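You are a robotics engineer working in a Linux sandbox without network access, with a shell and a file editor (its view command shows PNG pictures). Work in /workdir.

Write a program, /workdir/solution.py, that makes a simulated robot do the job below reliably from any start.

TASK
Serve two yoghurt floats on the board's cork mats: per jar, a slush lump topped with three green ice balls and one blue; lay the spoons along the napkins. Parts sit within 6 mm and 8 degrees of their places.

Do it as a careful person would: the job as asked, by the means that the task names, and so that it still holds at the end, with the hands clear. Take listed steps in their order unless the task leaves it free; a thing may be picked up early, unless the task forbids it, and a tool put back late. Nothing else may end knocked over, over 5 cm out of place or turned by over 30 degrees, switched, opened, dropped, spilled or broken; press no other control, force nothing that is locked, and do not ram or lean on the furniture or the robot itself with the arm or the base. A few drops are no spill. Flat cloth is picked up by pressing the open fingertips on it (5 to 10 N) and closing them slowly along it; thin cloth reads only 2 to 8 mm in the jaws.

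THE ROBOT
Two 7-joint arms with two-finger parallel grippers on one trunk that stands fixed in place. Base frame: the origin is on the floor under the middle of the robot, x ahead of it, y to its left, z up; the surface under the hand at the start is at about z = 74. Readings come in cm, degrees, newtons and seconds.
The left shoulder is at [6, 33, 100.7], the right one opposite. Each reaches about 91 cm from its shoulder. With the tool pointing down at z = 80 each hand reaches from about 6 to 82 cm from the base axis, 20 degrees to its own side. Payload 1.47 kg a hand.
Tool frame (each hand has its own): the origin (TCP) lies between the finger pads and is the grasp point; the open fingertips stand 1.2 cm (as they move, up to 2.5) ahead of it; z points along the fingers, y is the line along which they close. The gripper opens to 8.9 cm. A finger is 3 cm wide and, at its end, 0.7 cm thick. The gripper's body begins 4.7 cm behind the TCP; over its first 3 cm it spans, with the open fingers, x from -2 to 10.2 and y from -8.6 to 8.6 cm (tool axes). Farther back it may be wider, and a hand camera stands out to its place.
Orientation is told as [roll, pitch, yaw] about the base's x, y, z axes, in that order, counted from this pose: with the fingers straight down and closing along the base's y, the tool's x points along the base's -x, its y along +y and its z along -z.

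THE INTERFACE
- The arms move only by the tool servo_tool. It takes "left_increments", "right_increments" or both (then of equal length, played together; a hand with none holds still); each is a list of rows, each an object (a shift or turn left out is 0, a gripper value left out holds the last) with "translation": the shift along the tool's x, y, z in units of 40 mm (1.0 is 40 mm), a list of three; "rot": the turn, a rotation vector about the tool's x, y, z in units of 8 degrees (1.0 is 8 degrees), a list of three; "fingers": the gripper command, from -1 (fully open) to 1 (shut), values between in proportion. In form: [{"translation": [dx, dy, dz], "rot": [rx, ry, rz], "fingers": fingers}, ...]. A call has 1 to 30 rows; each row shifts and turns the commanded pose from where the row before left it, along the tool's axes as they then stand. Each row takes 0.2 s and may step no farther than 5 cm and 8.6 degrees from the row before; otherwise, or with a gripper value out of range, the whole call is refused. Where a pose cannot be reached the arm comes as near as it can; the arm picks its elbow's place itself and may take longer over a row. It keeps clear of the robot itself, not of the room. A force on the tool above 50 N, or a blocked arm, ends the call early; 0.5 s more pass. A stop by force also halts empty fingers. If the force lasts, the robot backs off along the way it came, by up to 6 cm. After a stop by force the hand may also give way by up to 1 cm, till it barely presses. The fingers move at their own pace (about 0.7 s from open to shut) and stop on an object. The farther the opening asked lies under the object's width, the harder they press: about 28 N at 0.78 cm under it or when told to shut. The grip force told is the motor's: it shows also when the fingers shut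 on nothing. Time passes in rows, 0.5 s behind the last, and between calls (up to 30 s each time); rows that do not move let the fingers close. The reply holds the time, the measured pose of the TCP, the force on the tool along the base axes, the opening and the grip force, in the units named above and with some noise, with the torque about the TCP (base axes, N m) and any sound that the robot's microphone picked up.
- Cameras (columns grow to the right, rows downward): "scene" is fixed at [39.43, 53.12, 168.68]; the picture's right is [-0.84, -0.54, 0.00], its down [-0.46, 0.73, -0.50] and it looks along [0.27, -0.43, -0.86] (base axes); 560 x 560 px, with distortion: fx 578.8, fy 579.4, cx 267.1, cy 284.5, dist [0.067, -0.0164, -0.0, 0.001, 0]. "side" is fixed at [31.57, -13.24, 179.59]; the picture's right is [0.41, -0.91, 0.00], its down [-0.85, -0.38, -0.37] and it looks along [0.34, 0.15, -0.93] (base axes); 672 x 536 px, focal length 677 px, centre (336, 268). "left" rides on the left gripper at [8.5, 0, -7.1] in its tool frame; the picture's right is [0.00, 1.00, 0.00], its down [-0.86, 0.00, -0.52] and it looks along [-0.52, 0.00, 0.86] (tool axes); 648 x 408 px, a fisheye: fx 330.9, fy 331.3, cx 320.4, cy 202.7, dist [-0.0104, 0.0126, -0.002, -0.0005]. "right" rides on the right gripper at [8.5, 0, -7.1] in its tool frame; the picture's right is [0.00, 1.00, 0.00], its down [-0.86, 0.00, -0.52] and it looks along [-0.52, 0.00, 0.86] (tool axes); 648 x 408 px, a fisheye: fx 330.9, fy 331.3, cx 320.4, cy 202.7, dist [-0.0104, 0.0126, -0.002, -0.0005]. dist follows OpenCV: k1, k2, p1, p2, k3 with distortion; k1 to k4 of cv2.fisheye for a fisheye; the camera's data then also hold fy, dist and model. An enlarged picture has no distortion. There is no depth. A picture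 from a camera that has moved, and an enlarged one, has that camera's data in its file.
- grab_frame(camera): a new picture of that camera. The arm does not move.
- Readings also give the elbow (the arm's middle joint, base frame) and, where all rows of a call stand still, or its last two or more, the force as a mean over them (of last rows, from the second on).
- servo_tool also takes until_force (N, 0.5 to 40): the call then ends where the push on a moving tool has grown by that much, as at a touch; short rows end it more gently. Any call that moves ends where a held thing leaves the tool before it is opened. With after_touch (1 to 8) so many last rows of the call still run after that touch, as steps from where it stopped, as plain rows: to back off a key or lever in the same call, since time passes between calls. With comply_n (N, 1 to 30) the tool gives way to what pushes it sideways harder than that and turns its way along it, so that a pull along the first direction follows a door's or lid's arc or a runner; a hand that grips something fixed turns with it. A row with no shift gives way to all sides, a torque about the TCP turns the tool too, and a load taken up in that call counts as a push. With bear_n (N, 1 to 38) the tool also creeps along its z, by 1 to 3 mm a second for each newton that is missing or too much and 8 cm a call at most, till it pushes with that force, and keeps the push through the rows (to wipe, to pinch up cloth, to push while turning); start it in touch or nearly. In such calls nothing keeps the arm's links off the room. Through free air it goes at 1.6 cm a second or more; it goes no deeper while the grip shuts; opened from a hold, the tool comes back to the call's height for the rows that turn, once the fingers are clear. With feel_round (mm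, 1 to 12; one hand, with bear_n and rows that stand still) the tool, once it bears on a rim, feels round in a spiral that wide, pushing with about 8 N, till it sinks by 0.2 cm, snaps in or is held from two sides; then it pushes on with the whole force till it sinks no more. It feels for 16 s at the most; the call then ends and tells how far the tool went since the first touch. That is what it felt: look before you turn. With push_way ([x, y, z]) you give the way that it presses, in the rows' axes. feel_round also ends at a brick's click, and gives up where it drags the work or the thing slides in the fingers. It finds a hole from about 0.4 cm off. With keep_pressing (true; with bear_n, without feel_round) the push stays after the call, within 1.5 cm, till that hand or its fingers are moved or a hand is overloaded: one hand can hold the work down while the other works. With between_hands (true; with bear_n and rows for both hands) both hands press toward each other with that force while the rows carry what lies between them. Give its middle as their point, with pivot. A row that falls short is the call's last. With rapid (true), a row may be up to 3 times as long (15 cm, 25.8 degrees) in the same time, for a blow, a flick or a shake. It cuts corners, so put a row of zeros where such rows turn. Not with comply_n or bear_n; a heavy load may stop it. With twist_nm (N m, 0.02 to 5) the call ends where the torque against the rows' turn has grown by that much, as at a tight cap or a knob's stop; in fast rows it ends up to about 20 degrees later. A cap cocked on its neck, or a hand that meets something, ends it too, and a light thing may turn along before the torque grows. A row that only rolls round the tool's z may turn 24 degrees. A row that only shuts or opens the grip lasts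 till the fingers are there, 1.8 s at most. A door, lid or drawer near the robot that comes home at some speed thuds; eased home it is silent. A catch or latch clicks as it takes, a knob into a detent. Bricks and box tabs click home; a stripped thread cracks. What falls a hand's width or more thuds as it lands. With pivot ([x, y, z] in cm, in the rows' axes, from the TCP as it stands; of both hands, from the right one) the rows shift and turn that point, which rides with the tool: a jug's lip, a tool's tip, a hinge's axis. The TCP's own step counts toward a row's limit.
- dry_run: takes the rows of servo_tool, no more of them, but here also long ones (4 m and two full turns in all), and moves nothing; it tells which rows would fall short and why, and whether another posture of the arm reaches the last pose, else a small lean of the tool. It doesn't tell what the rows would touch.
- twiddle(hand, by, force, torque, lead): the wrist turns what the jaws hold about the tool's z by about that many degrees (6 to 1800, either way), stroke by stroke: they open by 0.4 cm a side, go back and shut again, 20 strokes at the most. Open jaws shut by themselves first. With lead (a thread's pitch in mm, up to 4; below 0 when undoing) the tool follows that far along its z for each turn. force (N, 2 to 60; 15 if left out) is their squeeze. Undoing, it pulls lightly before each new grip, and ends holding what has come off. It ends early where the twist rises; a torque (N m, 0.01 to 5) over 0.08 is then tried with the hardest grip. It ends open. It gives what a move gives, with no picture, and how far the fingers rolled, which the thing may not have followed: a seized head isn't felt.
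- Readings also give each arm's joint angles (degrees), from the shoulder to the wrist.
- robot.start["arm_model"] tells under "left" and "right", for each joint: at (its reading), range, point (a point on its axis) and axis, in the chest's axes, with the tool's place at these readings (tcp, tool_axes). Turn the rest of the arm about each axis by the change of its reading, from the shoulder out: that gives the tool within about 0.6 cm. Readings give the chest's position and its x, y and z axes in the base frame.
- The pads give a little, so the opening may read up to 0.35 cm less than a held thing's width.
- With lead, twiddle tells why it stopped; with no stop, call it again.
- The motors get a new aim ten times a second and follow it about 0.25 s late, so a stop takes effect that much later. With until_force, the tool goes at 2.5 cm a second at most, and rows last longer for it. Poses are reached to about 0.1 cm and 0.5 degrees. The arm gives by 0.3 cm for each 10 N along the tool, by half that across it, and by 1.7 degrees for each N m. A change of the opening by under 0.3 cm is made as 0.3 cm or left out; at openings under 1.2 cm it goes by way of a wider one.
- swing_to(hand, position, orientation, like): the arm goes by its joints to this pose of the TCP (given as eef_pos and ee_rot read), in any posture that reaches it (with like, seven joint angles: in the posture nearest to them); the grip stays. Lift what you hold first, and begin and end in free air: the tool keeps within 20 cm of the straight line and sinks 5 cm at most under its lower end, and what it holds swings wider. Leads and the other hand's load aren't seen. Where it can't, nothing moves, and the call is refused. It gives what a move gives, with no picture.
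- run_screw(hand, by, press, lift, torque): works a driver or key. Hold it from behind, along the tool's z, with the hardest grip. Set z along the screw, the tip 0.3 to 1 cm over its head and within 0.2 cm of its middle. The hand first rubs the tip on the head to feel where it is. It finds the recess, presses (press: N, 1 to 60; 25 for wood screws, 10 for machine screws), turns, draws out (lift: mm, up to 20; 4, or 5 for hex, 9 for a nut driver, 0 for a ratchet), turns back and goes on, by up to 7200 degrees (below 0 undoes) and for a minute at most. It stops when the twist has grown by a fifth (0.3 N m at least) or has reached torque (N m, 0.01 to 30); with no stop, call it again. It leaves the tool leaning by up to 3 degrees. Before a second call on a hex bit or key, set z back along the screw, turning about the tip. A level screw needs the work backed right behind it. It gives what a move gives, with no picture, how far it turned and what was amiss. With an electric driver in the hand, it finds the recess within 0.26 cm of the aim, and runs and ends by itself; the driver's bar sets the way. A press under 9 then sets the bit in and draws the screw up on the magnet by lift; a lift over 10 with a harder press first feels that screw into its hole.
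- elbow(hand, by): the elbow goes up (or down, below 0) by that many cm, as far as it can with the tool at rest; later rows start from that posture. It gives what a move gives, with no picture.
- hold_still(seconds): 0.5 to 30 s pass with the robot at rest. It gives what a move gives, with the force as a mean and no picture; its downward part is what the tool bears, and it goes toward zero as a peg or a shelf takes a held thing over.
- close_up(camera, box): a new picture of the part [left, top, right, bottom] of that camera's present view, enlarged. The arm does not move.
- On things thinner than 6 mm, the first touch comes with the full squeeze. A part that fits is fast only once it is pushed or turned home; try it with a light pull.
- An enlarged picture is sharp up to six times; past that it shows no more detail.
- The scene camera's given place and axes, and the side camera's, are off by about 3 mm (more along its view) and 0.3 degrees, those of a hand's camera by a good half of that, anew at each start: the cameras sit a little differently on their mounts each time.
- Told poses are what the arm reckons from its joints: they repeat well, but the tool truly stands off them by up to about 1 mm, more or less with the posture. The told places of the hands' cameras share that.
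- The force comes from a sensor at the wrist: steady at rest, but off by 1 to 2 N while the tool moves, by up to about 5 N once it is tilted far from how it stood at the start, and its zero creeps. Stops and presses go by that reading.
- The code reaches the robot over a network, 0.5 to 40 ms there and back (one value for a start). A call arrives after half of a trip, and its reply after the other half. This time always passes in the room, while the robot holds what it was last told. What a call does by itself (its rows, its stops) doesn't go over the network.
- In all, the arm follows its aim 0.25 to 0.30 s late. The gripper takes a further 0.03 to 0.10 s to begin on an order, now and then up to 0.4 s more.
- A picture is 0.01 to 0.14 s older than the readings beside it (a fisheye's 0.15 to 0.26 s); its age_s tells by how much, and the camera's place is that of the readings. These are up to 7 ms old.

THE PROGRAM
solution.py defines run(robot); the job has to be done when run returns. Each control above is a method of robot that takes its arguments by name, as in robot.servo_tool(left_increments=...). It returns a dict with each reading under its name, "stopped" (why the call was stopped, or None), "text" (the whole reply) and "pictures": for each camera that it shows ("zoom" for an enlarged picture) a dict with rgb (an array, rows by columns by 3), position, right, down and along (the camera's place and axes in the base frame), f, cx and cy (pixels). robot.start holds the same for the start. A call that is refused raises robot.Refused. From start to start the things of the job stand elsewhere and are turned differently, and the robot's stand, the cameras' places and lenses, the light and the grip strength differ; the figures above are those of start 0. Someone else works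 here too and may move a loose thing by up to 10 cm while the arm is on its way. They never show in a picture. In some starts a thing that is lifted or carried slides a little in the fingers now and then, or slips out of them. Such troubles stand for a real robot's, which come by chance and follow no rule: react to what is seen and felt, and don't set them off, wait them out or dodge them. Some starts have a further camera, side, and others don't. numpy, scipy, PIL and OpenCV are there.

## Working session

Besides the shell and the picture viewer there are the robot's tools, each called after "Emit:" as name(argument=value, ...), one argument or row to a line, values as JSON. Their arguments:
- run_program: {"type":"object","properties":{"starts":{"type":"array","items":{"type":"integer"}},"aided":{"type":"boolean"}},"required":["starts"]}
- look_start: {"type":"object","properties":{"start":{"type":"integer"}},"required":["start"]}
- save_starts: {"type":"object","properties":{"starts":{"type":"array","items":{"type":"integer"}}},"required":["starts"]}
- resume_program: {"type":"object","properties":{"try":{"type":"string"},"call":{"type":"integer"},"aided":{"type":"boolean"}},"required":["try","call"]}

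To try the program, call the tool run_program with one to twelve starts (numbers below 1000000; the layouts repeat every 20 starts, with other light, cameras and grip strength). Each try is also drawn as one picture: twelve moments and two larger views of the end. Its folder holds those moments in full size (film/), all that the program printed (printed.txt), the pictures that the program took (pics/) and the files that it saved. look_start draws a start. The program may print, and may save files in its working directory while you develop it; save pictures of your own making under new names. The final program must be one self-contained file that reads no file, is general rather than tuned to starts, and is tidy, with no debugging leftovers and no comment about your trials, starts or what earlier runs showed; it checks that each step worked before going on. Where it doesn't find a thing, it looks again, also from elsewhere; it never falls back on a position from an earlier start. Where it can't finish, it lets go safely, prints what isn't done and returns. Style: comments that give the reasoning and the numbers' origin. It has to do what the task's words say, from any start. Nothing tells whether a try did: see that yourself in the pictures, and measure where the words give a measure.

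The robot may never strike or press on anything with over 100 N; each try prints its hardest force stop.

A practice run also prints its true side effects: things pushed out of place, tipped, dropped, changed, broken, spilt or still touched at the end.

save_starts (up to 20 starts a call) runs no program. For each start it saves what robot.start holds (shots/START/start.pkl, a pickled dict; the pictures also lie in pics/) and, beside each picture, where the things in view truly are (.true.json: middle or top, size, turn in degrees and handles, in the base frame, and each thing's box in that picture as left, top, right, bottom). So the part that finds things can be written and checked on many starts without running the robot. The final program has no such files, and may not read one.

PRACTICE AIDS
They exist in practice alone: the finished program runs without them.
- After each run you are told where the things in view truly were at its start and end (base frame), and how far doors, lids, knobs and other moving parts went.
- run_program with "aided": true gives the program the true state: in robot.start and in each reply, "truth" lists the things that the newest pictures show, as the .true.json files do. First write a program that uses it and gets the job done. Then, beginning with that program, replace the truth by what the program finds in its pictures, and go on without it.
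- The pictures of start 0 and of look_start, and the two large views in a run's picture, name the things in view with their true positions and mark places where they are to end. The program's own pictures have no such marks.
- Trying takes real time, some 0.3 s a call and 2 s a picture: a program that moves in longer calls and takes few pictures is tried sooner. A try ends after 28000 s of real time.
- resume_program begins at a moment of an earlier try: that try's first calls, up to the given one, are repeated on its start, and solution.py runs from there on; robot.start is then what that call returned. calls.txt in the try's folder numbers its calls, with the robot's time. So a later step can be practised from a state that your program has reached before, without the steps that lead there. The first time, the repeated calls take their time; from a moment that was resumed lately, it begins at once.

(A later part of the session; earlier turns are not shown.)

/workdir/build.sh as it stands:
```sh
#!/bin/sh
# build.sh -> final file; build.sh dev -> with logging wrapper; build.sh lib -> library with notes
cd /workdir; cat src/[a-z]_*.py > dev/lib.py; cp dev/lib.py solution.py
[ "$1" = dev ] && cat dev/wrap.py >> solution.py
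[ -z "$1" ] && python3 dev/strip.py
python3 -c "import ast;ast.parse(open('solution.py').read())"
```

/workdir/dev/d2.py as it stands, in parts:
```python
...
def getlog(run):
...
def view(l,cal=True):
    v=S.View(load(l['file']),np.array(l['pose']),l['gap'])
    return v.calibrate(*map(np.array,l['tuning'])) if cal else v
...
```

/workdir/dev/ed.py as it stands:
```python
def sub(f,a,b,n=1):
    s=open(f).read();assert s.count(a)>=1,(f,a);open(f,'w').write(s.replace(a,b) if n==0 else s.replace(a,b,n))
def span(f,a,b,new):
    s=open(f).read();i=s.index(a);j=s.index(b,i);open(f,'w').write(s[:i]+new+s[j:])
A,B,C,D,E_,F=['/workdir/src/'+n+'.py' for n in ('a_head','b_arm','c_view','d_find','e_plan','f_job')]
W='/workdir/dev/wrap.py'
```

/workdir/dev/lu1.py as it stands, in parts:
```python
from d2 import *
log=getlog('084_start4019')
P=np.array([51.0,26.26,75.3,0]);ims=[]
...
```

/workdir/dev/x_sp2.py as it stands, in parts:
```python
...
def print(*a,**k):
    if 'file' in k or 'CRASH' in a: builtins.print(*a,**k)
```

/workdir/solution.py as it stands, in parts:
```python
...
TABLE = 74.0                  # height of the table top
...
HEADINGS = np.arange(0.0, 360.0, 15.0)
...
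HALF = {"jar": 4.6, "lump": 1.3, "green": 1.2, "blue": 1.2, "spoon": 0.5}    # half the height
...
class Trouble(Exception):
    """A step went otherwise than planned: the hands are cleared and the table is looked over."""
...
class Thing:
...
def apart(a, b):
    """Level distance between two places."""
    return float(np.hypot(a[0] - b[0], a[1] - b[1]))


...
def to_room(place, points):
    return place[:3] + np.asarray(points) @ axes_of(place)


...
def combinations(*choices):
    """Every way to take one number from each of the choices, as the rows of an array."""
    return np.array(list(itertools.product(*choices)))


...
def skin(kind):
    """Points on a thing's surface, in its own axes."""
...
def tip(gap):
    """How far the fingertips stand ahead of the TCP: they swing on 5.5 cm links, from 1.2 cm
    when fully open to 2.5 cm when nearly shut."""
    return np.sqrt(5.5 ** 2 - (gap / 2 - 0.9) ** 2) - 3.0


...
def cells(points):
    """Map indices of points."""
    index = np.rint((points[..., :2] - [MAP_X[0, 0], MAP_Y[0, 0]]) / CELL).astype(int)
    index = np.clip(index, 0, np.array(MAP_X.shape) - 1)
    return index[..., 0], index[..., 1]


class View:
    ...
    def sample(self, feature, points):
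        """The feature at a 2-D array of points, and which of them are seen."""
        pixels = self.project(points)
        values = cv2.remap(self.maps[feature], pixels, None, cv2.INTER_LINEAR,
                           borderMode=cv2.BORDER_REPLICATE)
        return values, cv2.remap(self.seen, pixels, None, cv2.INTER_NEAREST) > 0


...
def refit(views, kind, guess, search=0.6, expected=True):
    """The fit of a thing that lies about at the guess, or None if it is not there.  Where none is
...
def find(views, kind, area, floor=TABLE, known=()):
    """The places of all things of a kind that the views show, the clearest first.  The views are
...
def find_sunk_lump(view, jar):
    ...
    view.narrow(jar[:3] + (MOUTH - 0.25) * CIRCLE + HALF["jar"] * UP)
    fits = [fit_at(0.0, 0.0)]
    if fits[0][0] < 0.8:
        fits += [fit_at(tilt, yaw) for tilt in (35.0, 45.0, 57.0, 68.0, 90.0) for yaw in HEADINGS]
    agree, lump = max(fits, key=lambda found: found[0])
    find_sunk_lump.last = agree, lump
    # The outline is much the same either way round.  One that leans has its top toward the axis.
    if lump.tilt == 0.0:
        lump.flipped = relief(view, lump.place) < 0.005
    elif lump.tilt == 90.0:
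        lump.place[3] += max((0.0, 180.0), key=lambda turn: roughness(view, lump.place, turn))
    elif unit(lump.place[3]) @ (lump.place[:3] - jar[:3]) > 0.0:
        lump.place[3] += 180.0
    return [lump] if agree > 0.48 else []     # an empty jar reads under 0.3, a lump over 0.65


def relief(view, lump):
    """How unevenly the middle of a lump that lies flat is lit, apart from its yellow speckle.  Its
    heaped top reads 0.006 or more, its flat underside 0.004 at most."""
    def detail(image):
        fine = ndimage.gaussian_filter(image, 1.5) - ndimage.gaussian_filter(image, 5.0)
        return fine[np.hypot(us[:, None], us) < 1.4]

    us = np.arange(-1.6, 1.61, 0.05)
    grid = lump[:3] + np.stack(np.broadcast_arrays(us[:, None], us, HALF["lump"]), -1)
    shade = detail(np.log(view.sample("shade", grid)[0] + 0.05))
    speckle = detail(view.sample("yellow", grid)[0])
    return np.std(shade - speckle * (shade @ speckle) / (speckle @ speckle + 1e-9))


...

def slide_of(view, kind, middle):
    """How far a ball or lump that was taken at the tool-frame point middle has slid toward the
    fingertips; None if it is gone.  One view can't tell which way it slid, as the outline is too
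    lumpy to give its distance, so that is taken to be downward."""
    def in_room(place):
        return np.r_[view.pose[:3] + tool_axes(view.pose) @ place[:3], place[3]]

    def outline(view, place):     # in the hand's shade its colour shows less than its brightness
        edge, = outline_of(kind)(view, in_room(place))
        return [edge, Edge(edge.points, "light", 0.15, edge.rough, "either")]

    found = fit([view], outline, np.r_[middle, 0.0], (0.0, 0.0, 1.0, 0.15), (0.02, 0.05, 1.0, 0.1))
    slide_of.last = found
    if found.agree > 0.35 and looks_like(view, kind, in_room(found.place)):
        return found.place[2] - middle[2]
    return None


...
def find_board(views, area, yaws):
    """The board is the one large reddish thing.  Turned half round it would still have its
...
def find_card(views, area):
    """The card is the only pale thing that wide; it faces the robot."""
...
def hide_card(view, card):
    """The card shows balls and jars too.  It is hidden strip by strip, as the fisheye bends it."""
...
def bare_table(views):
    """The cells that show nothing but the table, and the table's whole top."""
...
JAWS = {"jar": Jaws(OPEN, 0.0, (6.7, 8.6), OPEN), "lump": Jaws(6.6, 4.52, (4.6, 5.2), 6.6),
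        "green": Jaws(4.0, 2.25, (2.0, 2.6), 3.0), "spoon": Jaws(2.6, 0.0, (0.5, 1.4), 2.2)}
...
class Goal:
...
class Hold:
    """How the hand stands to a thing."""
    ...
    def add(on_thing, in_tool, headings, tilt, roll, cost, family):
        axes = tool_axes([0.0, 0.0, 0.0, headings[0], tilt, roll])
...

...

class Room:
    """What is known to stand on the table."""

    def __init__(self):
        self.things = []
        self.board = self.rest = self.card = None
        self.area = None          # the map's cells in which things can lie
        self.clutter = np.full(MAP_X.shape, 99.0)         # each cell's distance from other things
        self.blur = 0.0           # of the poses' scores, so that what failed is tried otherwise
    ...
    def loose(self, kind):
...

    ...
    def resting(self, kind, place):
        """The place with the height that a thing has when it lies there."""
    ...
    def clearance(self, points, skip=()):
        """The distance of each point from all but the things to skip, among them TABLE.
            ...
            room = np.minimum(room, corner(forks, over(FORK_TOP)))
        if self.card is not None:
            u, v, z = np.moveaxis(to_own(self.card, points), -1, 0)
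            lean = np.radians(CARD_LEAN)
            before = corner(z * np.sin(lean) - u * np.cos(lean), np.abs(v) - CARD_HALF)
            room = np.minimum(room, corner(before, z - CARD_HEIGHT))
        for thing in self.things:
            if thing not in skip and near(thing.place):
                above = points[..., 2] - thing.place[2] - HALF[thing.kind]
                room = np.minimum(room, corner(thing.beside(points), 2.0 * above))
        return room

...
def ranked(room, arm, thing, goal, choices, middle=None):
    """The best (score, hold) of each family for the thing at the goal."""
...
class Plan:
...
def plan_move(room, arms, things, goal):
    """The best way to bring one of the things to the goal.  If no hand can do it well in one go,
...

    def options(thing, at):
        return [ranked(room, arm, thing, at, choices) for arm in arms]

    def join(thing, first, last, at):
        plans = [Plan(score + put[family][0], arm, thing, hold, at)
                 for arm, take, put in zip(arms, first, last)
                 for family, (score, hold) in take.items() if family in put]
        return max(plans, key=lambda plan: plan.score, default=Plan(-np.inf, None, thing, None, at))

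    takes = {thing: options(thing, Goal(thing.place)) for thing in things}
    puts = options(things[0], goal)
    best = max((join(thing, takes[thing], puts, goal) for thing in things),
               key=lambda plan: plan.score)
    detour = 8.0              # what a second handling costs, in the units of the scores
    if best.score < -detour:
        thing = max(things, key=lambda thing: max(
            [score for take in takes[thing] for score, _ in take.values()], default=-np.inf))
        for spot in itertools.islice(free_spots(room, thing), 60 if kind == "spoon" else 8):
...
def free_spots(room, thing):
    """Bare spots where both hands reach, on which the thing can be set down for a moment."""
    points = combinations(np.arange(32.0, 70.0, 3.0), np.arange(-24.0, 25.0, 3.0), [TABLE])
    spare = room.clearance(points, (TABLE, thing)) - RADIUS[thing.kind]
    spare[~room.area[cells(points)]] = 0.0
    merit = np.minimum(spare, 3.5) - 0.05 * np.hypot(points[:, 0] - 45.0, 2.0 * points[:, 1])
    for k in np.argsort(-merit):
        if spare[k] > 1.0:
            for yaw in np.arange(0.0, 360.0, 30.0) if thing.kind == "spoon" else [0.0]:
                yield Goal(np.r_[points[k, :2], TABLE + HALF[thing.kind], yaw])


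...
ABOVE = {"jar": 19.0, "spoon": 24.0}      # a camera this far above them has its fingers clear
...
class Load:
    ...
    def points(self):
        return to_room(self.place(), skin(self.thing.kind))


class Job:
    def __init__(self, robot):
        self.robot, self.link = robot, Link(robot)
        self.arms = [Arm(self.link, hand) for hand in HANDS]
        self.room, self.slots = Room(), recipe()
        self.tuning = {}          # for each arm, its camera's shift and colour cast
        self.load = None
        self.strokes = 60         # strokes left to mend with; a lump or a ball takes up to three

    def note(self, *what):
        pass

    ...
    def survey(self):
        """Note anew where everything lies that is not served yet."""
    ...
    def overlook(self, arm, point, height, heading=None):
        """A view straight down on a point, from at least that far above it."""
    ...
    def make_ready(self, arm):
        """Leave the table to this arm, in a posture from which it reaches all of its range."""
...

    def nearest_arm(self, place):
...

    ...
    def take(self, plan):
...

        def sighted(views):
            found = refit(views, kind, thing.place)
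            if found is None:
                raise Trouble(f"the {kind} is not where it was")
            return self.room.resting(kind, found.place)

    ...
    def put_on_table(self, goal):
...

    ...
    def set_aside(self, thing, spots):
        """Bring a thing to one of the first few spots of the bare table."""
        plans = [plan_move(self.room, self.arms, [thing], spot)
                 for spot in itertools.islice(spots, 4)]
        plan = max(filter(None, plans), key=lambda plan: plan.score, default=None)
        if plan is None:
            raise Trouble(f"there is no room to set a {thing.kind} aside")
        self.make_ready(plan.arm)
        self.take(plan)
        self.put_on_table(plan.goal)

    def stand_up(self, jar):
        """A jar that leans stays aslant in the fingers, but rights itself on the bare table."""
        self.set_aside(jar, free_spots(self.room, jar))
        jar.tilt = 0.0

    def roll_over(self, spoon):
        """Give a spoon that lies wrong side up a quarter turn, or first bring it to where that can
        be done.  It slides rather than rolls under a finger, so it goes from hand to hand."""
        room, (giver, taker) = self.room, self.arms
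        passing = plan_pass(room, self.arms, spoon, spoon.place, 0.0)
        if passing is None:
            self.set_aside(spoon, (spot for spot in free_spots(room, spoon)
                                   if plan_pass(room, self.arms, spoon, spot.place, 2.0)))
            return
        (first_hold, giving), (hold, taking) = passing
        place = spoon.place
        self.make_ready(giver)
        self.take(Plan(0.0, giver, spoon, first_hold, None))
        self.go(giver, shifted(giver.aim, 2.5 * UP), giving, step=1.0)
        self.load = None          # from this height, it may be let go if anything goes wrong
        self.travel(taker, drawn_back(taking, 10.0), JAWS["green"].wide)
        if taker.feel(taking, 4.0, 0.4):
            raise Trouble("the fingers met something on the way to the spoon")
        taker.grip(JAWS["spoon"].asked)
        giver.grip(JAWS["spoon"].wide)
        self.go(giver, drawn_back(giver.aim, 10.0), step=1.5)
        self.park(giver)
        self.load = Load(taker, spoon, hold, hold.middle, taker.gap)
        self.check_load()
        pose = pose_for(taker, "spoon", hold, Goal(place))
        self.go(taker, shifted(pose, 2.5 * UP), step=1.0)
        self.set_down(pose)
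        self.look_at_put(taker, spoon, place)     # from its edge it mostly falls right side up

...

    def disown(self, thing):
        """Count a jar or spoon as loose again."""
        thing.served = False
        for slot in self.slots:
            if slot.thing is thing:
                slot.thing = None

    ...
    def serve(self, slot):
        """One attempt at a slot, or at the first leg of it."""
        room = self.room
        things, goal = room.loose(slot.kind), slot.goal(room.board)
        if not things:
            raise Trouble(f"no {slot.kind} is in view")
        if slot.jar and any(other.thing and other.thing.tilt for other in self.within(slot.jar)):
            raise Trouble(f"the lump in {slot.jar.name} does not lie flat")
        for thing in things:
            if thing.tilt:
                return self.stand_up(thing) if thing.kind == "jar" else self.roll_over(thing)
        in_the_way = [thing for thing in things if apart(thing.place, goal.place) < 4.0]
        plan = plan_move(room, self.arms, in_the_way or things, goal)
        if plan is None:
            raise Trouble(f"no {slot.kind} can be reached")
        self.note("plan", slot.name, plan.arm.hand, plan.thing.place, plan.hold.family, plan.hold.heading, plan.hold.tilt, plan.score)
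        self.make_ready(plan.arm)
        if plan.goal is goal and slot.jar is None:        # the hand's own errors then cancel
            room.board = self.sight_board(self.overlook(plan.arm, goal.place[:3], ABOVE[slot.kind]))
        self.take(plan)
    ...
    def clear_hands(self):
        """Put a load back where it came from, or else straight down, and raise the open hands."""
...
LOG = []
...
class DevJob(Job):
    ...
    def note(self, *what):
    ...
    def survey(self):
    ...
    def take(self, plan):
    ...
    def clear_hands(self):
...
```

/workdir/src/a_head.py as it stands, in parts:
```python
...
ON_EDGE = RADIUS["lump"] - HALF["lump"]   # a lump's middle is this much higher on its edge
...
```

```bash
cd /workdir/dev && python3 - <<'E'
from ed import *
sub(D,'''        lump.flipped = relief(view, lump.place) < 0.005
    elif lump.tilt == 90.0:
        lump.place[3] += max((0.0, 180.0), key=lambda turn: roughness(view, lump.place, turn))
''','''        lump.flipped = shows_underside(view, lump.place)
    elif lump.tilt == 90.0:
        lump.place[3] = top_side(view, lump.place, "light")
''')
span(D,'def relief(','def slide_of(','''def sight_fallen_lump(view, guess):
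    """The lump that fell about at the guess, as a view from above shows it, or None."""
    found = refit([view], "lump", guess, 1.3)
    if found is None:
        return None
    place = found.place
    if place[2] < guess[2] + ON_EDGE / 2:
        place[2] = guess[2]
        return Thing("lump", place, tilt=180.0 * shows_underside(view, place))
    place[3] = top_side(view, place, "slush")
    return Thing("lump", place, tilt=90.0)


def shows_underside(view, lump):
    """Whether a lump that lies flat is upside down, by how unevenly its middle is lit, apart from
    its yellow speckle.  Its heaped top reads 0.006 or more, its flat underside 0.004 at most."""
    def detail(image):
        fine = ndimage.gaussian_filter(image, 1.5) - ndimage.gaussian_filter(image, 5.0)
        return fine[np.hypot(us[:, None], us) < 1.4]

    us = np.arange(-1.6, 1.61, 0.05)
    grid = lump[:3] + np.stack(np.broadcast_arrays(us[:, None], us, HALF["lump"]), -1)
    shade = detail(np.log(view.sample("shade", grid)[0] + 0.05))
    speckle = detail(view.sample("yellow", grid)[0])
    relief = np.std(shade - speckle * (shade @ speckle) / (speckle @ speckle + 1e-9))
    shows_underside.last = relief
    return relief < 0.005


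def top_side(view, lump, feature):
    """Which way the top of a lump on its edge faces: along its yaw or against it.  The outline is
    ragged by about 0.005 along its flat underside, and by over 0.012 along its heaped top."""
    def roughness(yaw):
        values, seen = view.sample(feature, to_room(np.r_[lump[:3], yaw], grid))
        rise = ndimage.gaussian_filter(values, (1.5, 3.0), order=(0, 1), mode="nearest")
        edge = (rise * seen).argmin(1)
        shown = seen[np.arange(len(vs)), np.minimum(edge + 4, len(us) - 1)] & (edge > 0)
        if shown.sum() < 12:
            return np.inf
        v, u = vs[shown], us[edge[shown]]
        return np.std(u - np.polyval(np.polyfit(v, u, 2), v))

    us, vs = np.arange(1.05, 1.85, 0.01), np.arange(-1.6, 1.61, 0.1)
    grid = np.stack(np.broadcast_arrays(us, vs[:, None], 0.5), -1)
    top_side.last = roughness(lump[3]), roughness(lump[3] + 180.0)
    return max((lump[3], lump[3] + 180.0), key=roughness)


''')
sub(E_,'''class Room:''','''def turning_holds(lump):
    """The holds for a lump that is upside down or on its edge.  Each is of the family of another
    tilt, so the wrist turns the lump on the way: onto its edge, or so far that it falls flat."""
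    end = tip(JAWS["lump"].asked)
    if lump.tilt == 180.0:
        return [Hold(np.array([1.0, 0.0, end - 0.4]), heading, -40.0, 0.0, 0.0, 40.0)
                for heading in HEADINGS]
    return [Hold(np.array([0.0, 0.0, end - 0.6]), lump.place[3] + turn, tilt, 0.0, cost, family)
            for turn, tilt, family, cost in ((0.0, -16.0, 40.0, 0.0), (0.0, -24.0, 32.0, 1.0),
                                             (180.0, 56.0, 0.0, 3.0), (180.0, 44.0, 0.0, 5.0))]


class Room:''')
sub(E_,"above = points[..., 2] - thing.place[2] - HALF[thing.kind]","above = points[..., 2] - thing.place[2] - thing.half")
sub(E_,"yield Goal(np.r_[points[k, :2], TABLE + HALF[thing.kind], yaw])","yield Goal(np.r_[points[k, :2], TABLE + thing.half, yaw])")
sub(E_,'''    def options(thing, at):
        return [ranked(room, arm, thing, at, choices) for arm in arms]
''','''    def options(thing, at=None):
        some = turning_holds(thing) if kind == "lump" and thing.tilt and at is None else choices
        return [ranked(room, arm, thing, at or Goal(thing.place), some) for arm in arms]
''')
sub(E_,"takes = {thing: options(thing, Goal(thing.place)) for thing in things}","takes = {thing: options(thing) for thing in things}")
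sub(F,'''        return to_room(self.place(), skin(self.thing.kind))''','''        kind = self.thing.kind
        return to_room(self.place(), skin(kind) * [1.0, 1.0, self.thing.half / HALF[kind]])''')
sub(F,'''        self.load = None
        self.strokes''','''        self.load = None
        self.fallen = set()       # the kinds of which one has slipped out of the fingers
        self.strokes''')
sub(F,'''            self.load = None
            raise Trouble(f"the {kind} is not in the fingers")''','''            self.load = None
            self.fallen.add(kind)
            raise Trouble(f"the {kind} is not in the fingers")''')
sub(F,'''        def sighted(views):
''','''        def sighted(views):
            if kind == "lump" and thing.tilt:     # only from above does it show how it lies
                return thing.place
''')
span(F,'''    def stand_up(self, jar):''','''    def roll_over(''','')
sub(F,'''        self.take(plan)
        self.put_on_table(plan.goal)

    def roll_over''','''        self.take(plan)
        self.put_on_table(plan.goal)

    def set_right(self, thing):
        """One step toward having a thing the right way up.  A jar that leans stays aslant in the
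        fingers, but rights itself on the bare table; a lump is turned on its way there."""
        if thing.kind == "spoon":
            self.roll_over(thing)
        else:
            self.set_aside(thing, free_spots(self.room, thing))
            thing.tilt = 0.0

    def roll_over''')
sub(F,'''    def disown(self, thing):''','''    def look_at_lump(self, lump):
        """See how a lump lies that may have fallen."""
        arm, flat = self.nearest_arm(lump.place), self.room.resting("lump", lump.place)
        self.make_ready(arm)
        seen = sight_fallen_lump(self.overlook(arm, flat[:3], ABOVE["jar"]), flat)
        if seen is None:
            raise Trouble("the lump is not where it was")
        lump.place, lump.tilt = seen.place, seen.tilt
        self.note("lump", lump.place, lump.tilt, np.round(1000 * np.array(top_side.last if lump.tilt == 90.0 else shows_underside.last), 1))

    def disown(self, thing):''')
sub(F,'''            if thing.tilt:
                return self.stand_up(thing) if thing.kind == "jar" else self.roll_over(thing)
''','''            if thing.kind == "lump" and "lump" in self.fallen:
                self.look_at_lump(thing)
            if thing.tilt:
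                return self.set_right(thing)
''')
E
cat strip.py; cat > x_edge.py <<'E'

class XJob(DevJob):
    def truth_of(self, place):
        tr = self.robot.grab_frame(camera="scene").get("truth") or []
        tr += LOG[-1]["truth"] or []
        ls = [t for t in tr if t["name"] == "slush lump"]
        t = min(ls, key=lambda t: apart(t["centre"], place))
        return {k: t[k] for k in t if k in ("centre", "tilt", "yaw", "up", "axes")}
    def run(self):
        rng = np.random.default_rng(int(self.robot.start["left_eef_pos"][0] * 100))
        self.clear_hands(); self.survey()
        lump = self.room.loose("lump")[0]
        for round in range(6):
            try:
                # sabotage: stand it on its edge, or turn it right over
                for step in range(1 + round % 2):
                    self.look_at_lump(lump)
                    if lump.tilt == 0.0: lump.tilt = 180.0
                    elif lump.tilt == 90.0: lump.place[3] += 180.0
                    pts = combinations(np.arange(32.0, 76.0, 2.0), np.arange(-12.0, 40.0, 2.0), [TABLE])
                    ok = pts[(self.room.clearance(pts, (TABLE, lump)) > 4.5) & self.room.area[cells(pts)]]
                    plans = (plan_move(self.room, self.arms, [lump], g) for g in [Goal(np.r_[p[:2], TABLE + 2.48, 0.0]) for p in rng.permutation(ok)[:20]])
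                    plan = next(p for p in plans if p)
                    self.make_ready(plan.arm); self.take(plan); self.put_on_table(plan.goal); lump.tilt = 0.0
                    self.note("SABOTAGED", self.truth_of(lump.place))
                where = lump.place.copy()
                self.clear_hands(); self.room.things = [t for t in self.room.things if t.kind != "lump"]; self.survey()
                lump = min(self.room.loose("lump"), key=lambda t: apart(t.place, where))
                for k in range(5):
                    self.look_at_lump(lump); self.note("   TRUE", self.truth_of(lump.place))
                    if not lump.tilt: break
                    self.set_right(lump)
            except Trouble as t:
                where = lump.place.copy()
                self.clear_hands(); self.survey()
                lump = min(self.room.loose("lump"), key=lambda t: apart(t.place, where))
        self.clear_hands()
DevJob = XJob
E
cd ..; ./build.sh dev; cat dev/x_edge.py >> solution.py; cd dev; cat > lu2.py <<'E'
from d2 import *
log=getlog('084_start4019')
for i in (25,38,50,63,75,87,99):
    vs=[view(l) for l in log[i:i+8]];t=time.time()
    bare,area=S.bare_table(vs);card=S.find_card(vs,area)
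    for v in vs:S.hide_card(v,card)
    t=time.time();print(i,S.find(vs,'lump',area),round(time.time()-t,1),S.find_board(vs,area,np.arange(0,360,6.)))
log=getlog('085_start4019')
for i in (0,10,21):
    vs=[view(l) for l in log[i:i+8]];bare,area=S.bare_table(vs);print(S.find_board(vs,area,np.arange(0,360,6.)))
E
python3 lu2.py
```

```text
import re,sys
s=open('/workdir/dev/lib.py').read()
s=s.replace("    def note(self, *what):\n        pass\n\n","")
s=''.join(l for l in s.splitlines(True) if not re.match(r"\s*(self\.note\(|\w+\.last = )",l))
open('/workdir/solution.py','w').write(s)
25 [array([51.28, 26.86, 76.89, 64.9 ])] 3.7 [ 41.11  -2.24  75.73 190.95]
38 [array([51.35, 26.7 , 76.85, 62.61])] 3.3 [ 41.1   -2.24  75.72 190.87]
50 [array([51.34, 26.65, 76.85, 61.41])] 3.8 [ 41.09  -2.23  75.72 190.89]
63 [array([51.34, 26.72, 76.85, 63.71])] 3.8 [ 41.1   -2.22  75.73 190.9 ]
75 [array([51.36, 26.64, 76.85, 61.1 ])] 3.0 [ 41.1   -2.21  75.73 190.89]
87 [array([51.26, 26.6 , 76.86, 72.91])] 3.6 [ 41.08  -2.21  75.73 190.87]
99 [array([51.35, 26.69, 76.87, 59.15]), array([ 85.94, -68.53,  75.82,  -0.01])] 3.5 [ 41.1   -2.19  75.72 190.99]
[ 40.9   -2.4   75.72 190.87]
[ 40.9   -2.39  75.72 190.87]
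[ 40.89  -2.38  75.73 190.89]
```

Emit:
run_program(
  starts=[4100,4107],
  aided=true,
)

```text
start 4100: the program ran to its end; ended at 239 s after 144 calls; force stops 0; side effects: none; picture: runs/086_start4100/film.png
truly, at the start (base frame, cm): serving board middle [72.7, 3.4, 74.9], turned 95.0 degrees; glass jar middle [70.4, 43.0, 78.6], turned -114.0 degrees; slush lump middle [56.8, 40.8, 75.7], turned -79.0 degrees; float spoon middle [76.9, -18.6, 76.1], turned -97.0 degrees; green ice ball middle [54.2, 3.0, 75.2], turned 37.0 degrees; green ice ball middle [52.5, -37.7, 75.2], turned 174.0 degrees; green ice ball middle [57.3, -3.5, 75.2], turned 18.0 degrees; blue ice ball middle [52.1, -6.5, 75.2], turned -139.0 degrees; glass jar middle [55.7, 18.6, 78.6], turned -150.0 degrees; slush lump middle [58.3, 33.0, 75.7], turned -79.0 degrees; float spoon middle [76.2, -23.8, 76.1], turned -97.0 degrees; green ice ball middle [59.5, 7.4, 75.2], turned 148.0 degrees; green ice ball middle [59.8, -10.2, 75.2], turned 175.0 degrees; green ice ball middle [66.6, -39.6, 75.2], turned -160.0 degrees; blue ice ball middle [40.4, -5.1, 75.2], turned -157.0 degrees; slush dish middle [57.6, 36.9, 74.4], turned -79.0 degrees
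truly, at the end (base frame, cm): serving board middle [72.7, 3.4, 74.9], turned 95.0 degrees; glass jar middle [70.4, 43.0, 78.6], turned -114.0 degrees; slush lump middle [56.8, 40.8, 75.7], turned -79.0 degrees; float spoon middle [76.9, -18.6, 76.1], turned -97.0 degrees; green ice ball middle [54.2, 3.0, 75.2], turned 37.0 degrees; green ice ball middle [52.5, -37.7, 75.2], turned 174.0 degrees; green ice ball middle [57.3, -3.5, 75.2], turned 18.0 degrees; blue ice ball middle [52.1, -6.5, 75.2], turned -139.0 degrees; glass jar middle [55.7, 18.6, 78.6], turned -150.0 degrees; slush lump middle [43.7, 9.7, 76.5], turned -45.0 degrees; float spoon middle [76.2, -23.8, 76.1], turned -97.0 degrees; green ice ball middle [59.5, 7.4, 75.2], turned 148.0 degrees; green ice ball middle [59.8, -10.2, 75.2], turned 175.0 degrees; green ice ball middle [66.6, -39.6, 75.2], turned -160.0 degrees; blue ice ball middle [40.4, -5.1, 75.2], turned -157.0 degrees; slush dish middle [57.6, 36.9, 74.4], turned -79.0 degrees
CRASH Traceback (most recent call last):
  File "solution.py", line 2292, in run
    DevJob(robot).run()
    ~~~~~~~~~~~~~~~~~^^
  File "solution.py", line 2318, in run
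    plan = next(p for p in plans if p)
StopIteration

start 4107: the program ran to its end; ended at 245 s after 142 calls; force stops 0; side effects: none; picture: runs/086_start4107/film.png
truly, at the start (base frame, cm): serving board middle [58.0, 10.0, 74.9], turned -90.0 degrees; glass jar middle [75.1, 45.6, 78.6], turned 17.0 degrees; slush lump middle [52.0, 44.0, 75.7], turned -80.0 degrees; float spoon middle [73.7, -20.1, 76.1], turned -98.0 degrees; green ice ball middle [47.2, -3.9, 75.2], turned -84.0 degrees; green ice ball middle [47.2, 19.7, 75.2], turned 46.0 degrees; green ice ball middle [42.7, -33.6, 75.2], turned -124.0 degrees; blue ice ball middle [44.6, -11.0, 75.2], turned -85.0 degrees; glass jar middle [72.2, 11.3, 78.6], turned -56.0 degrees; slush lump middle [53.4, 36.1, 75.7], turned -80.0 degrees; float spoon middle [73.0, -25.2, 76.1], turned -98.0 degrees; green ice ball middle [76.0, 2.3, 75.2], turned -157.0 degrees; green ice ball middle [44.6, -28.4, 75.2], turned 172.0 degrees; green ice ball middle [63.9, -34.3, 75.2], turned -8.0 degrees; blue ice ball middle [70.5, -1.0, 75.2], turned 173.0 degrees; ice ball mould middle [55.5, -19.0, 74.4], turned -90.0 degrees
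truly, at the end (base frame, cm): serving board middle [58.0, 10.0, 74.9], turned -90.0 degrees; glass jar middle [75.1, 45.6, 78.6], turned 17.0 degrees; slush lump middle [71.2, 35.5, 76.4], turned -91.0 degrees; float spoon middle [73.7, -20.1, 76.1], turned -98.0 degrees; green ice ball middle [47.2, -3.9, 75.2], turned -84.0 degrees; green ice ball middle [47.2, 19.7, 75.2], turned 46.0 degrees; green ice ball middle [42.7, -33.6, 75.2], turned -124.0 degrees; blue ice ball middle [44.6, -11.0, 75.2], turned -85.0 degrees; glass jar middle [72.2, 11.3, 78.6], turned -56.0 degrees; slush lump middle [53.4, 36.1, 75.7], turned -80.0 degrees; float spoon middle [73.0, -25.2, 76.1], turned -98.0 degrees; green ice ball middle [76.0, 2.3, 75.2], turned -157.0 degrees; green ice ball middle [44.6, -28.4, 75.2], turned 172.0 degrees; green ice ball middle [63.9, -34.3, 75.2], turned -8.0 degrees; blue ice ball middle [70.5, -1.0, 75.2], turned 173.0 degrees; slush dish middle [52.7, 40.0, 74.4], turned -80.0 degrees
CRASH Traceback (most recent call last):
  File "solution.py", line 2292, in run
    DevJob(robot).run()
    ~~~~~~~~~~~~~~~~~^^
  File "solution.py", line 2318, in run
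    plan = next(p for p in plans if p)
StopIteration
```

```bash
cd /workdir && cut -c1-200 runs/086_start4100/notes.txt | head -30; cut -c1-200 runs/086_start4107/notes.txt | head -30; grep -n -A14 "^def rate" src/e_plan.py
```

```text
[0 t0] clear 8.87 8.87 
   swing left [ 32.  48. 100.   0.   0.   0.] [12.2, -43.0, -32.6, 141.6, -22.1, 77.6, -7.9]
   swing right [ 32. -48. 100.  -0.   0.   0.] [13.1, -43.8, -33.2, 142.0, -23.0, 77.7, -6.8]
[8 t41] survey [72.72  3.35 75.72 95.41] [2, 2, 6, 2, 2]
[9 t60] lump [58.33 32.96 75.75  0.01] 0.0 13.0
[11 t77] took [58.33 32.96 75.75  0.01] [1.   0.   1.96] 4.79 6.5
[11 t91] down True [ 0.04 -0.06  0.03 -0.3   0.2  -0.  ]
[11 t91] release [ 45.03  21.69  77.37 -60.3   40.2   -0.  ] 4.79 6.4 [ 0.4 -0.3  0.3]
[11 t94] SABOTAGED {'centre': [45.4, 20.0, 76.4], 'yaw': -145.0, 'tilt': 84}
[11 t94] clear 6.65 8.87 
   swing left [ 32.  48. 100.   0.   0.   0.] [-152.1, 51.2, 138.0, 140.3, -31.6, 83.8, 2.4]
[19 t132] survey [72.74  3.36 75.72 95.4 ] [2, 2, 6, 2, 2]
[20 t149] lump [ 45.47  19.93  76.54 120.38] 90.0 [15.8  5.3]
[20 t149]    TRUE {'centre': [45.4, 20.0, 76.4], 'yaw': -145.0, 'tilt': 84}
[22 t165] took [ 45.47  19.93  76.54 120.38] [-0.04  0.    1.72] 4.79 5.0
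[22 t175] down True [-0.07  0.01 -0.13 -0.3  -0.1  -0.3 ]
[22 t175] release [ 40.96   2.98  78.07 -45.3   -0.1   -0.3 ] 4.79 5.2 [ 0.2  0.  -0.4]
[23 t183] lump [42.13  2.55 75.3  -0.01] 0.0 14.4
[23 t183]    TRUE {'centre': [42.2, 2.5, 75.3], 'yaw': -99.0, 'tilt': 0}
[24 t188] lump [42.13  2.51 75.3  -0.01] 0.0 12.0
[26 t211] took [42.13  2.51 75.3  -0.01] [1.03 0.   2.04] 4.79 7.3
[26 t222] down True [-0.02  0.    0.02 -0.2   0.2  -0.  ]
[26 t222] release [42.5   8.52 77.4  44.8  40.2  -0.  ] 4.79 7.1 [ 0.2 -0.1  0.7]
[26 t226] SABOTAGED {'centre': [43.7, 9.7, 76.5], 'yaw': -45.0, 'tilt': 90}
   swing right [ 32. -48. 100.   0.   0.   0.] [1.8, -39.1, -24.9, 141.9, -16.2, 75.2, -13.8]
[27 t239] lump [ 43.71   9.71  76.47 224.76] 90.0 [ 4. 19.]
Traceback (most recent call last):
  File "solution.py", line 2292, in run
    DevJob(robot).run()
    ~~~~~~~~~~~~~~~~~^^
[0 t0] clear 8.89 8.89 
   swing right [ 32. -48. 100.  -0.   0.   0.] [8.9, -41.9, -30.4, 142.0, -20.2, 76.5, -9.6]
[8 t38] survey [ 58.06  10.01  75.72 269.97] [2, 2, 6, 2, 2]
[9 t56] lump [52.05 43.96 75.75  0.02] 0.0 14.5
[11 t74] took [52.05 43.96 75.75  0.02] [1.01 0.   1.93] 4.76 7.5
[11 t88] down True [-0.01 -0.01  0.16  0.2   0.2  -0.1 ]
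[11 t88] release [ 39.47  33.94  77.47 -74.8   40.2   -0.1 ] 4.76 8.4 [-0.4 -0.3  1. ]
[11 t91] SABOTAGED {'centre': [39.6, 32.4, 76.5], 'yaw': -165.0, 'tilt': 90}
[11 t91] clear 6.59 8.89 
[19 t124] survey [ 58.06  10.01  75.72 269.94] [2, 2, 6, 2, 2]
[20 t141] lump [ 39.65  32.45  76.48 104.84] 90.0 [13.7  4.1]
[20 t141]    TRUE {'centre': [39.6, 32.4, 76.5], 'yaw': -165.0, 'tilt': 90}
[22 t156] took [ 39.65  32.45  76.48 104.84] [-0.04  0.    1.71] 4.76 7.3
[22 t168] down True [ 0.01 -0.06 -0.13  0.1   0.1  -0.3 ]
[22 t168] release [ 38.04  -0.09  78.06 -44.9    0.1   -0.3 ] 4.76 7.6 [ 0.1 -0.5 -0.3]
[23 t182] lump [38.01  0.23 75.3  -0.  ] 0.0 14.5
[23 t182]    TRUE {'centre': [38.0, 0.2, 75.3], 'yaw': -176.0, 'tilt': 0}
[24 t193] lump [37.98  0.14 75.3  -0.  ] 0.0 12.6
[26 t216] took [37.98  0.14 75.3  -0.  ] [1.01 0.   1.92] 4.76 7.4
[26 t232] down True [-0.02 -0.01  0.1   0.   -0.3   0.2 ]
[26 t232] release [69.97 35.99 77.4  -0.   39.7   0.2 ] 4.76 7.4 [-0.8 -0.5  0.7]
[26 t234] SABOTAGED {'centre': [71.2, 35.5, 76.4], 'yaw': -91.0, 'tilt': 96}
[27 t245] lump [ 71.36  35.39  76.54 177.77] 90.0 [ 4.9 13.7]
Traceback (most recent call last):
  File "solution.py", line 2292, in run
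    DevJob(robot).run()
    ~~~~~~~~~~~~~~~~~^^
  File "solution.py", line 2318, in run
    plan = next(p for p in plans if p)
StopIteration
193:def rate(room, arm, poses, cloud, skip=()):
194-    """How well each pose suits the arm: 0 at best, -inf if it is out of reach or has no room.
195-    All obstacles stand on the table, so the way straight down to a free pose is free."""
196-    slack = np.minimum(arm.slack(poses), arm.slack([raised(pose) for pose in poses]))
197-    clear = np.zeros(len(poses))
198-    if (slack > 0.0).any():
199-        clear[slack > 0.0] = room.room_at(poses[slack > 0.0], cloud, skip)
200-    twist = np.abs(poses[:, 3] - arm.bearing(poses))
201-    # A nearer look may yet shift a place by 0.4 cm, so less room than that costs dear.
202-    score = -(2.0 * np.maximum(1.5 - clear, 0.0) ** 2 + 0.5 * np.maximum(2.0 - slack, 0.0)
203-              + 20.0 * np.maximum(0.55 - np.minimum(clear, slack), 0.0) + (twist / 150.0) ** 2)
204-    return np.where(clear > 0.15, room.chance.normal(score, room.blur), -np.inf)
205-
206-
207-def ranked(room, arm, thing, goal, choices, middle=None):
```

```bash
cd /workdir; ls; ls src dev; wc -l src/*.py solution.py; cat build.sh
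```

```text
build.sh
dev
m.png
m2.png
m_scene0.png
m_scene1.png
mont.py
notes.txt
pics
rect1.py
runs
shots
solution.py
src
src_016
src_026
src_037
src_044
src_049
src_060
src_070
src_078
src_084
start0
t1.py
dev:
b1.py
b2.py
cam.py
chk.py
d2.py
data.py
drops.py
ed.py
ev.py
f1.py
flipdata.py
flipf2.py
flipf3.py
flipf4.py
flipf5.py
flipfeat.py
flipview.py
h1.py
h2.py
inject.py
jarfilm.py
l1.py
l10.py
l11.py
l12.py
l2.py
l3.py
l4.py
l5.py
l6.py
l7.py
l8.py
l9.py
lean1.py
lean2.py
lean3.py
lib.py
lib0.py
lint.py
lu1.py
lu2.py
lumpsheet.py
m1.py
p1.py
p2.py
p3.py
p4.py
pry1.py
pry2.py
r1.py
r2.py
r3.py
rep.sh
s1.py
sheet.py
show.py
solution_072.py
solution_078.py
strip.py
survey_run.py
t.py
t1.py
t10.py
t2.py
t3.py
t4.py
t5.py
t6.py
t7.py
t8.py
t9.py
t_board.py
t_cal.py
t_cal2.py
t_col.py
t_edge.py
t_edge2.py
t_edge3.py
t_find.py
t_flip.py
t_ldrop.py
t_plan.py
t_reg.py
t_relay.py
t_right.py
t_s148.py
t_shape.py
t_sp.py
t_stroke.py
t_sunk.py
t_tilt.py
t_top.py
tr.py
wrap.py
x1.py
x2.py
x_dent.py
x_drop.py
x_drop2.py
x_drop3.py
x_edge.py
x_fall.py
x_flip.py
x_flip2.py
x_high.py
x_lean.py
x_lumps.py
x_pry.py
x_right.py
x_roll.py
x_sp2.py
x_spoon.py

src:
a_head.py
b_arm.py
c_view.py
d_find.py
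e_plan.py
f_job.py
   159 src/a_head.py
   231 src/b_arm.py
   266 src/c_view.py
   381 src/d_find.py
   465 src/e_plan.py
   734 src/f_job.py
  2333 solution.py
  4569 total
#!/bin/sh
# build.sh -> final file; build.sh dev -> with logging wrapper; build.sh lib -> library with notes
cd /workdir; cat src/[a-z]_*.py > dev/lib.py; cp dev/lib.py solution.py
[ "$1" = dev ] && cat dev/wrap.py >> solution.py
[ -z "$1" ] && python3 dev/strip.py
python3 -c "import ast;ast.parse(open('solution.py').read())"
```

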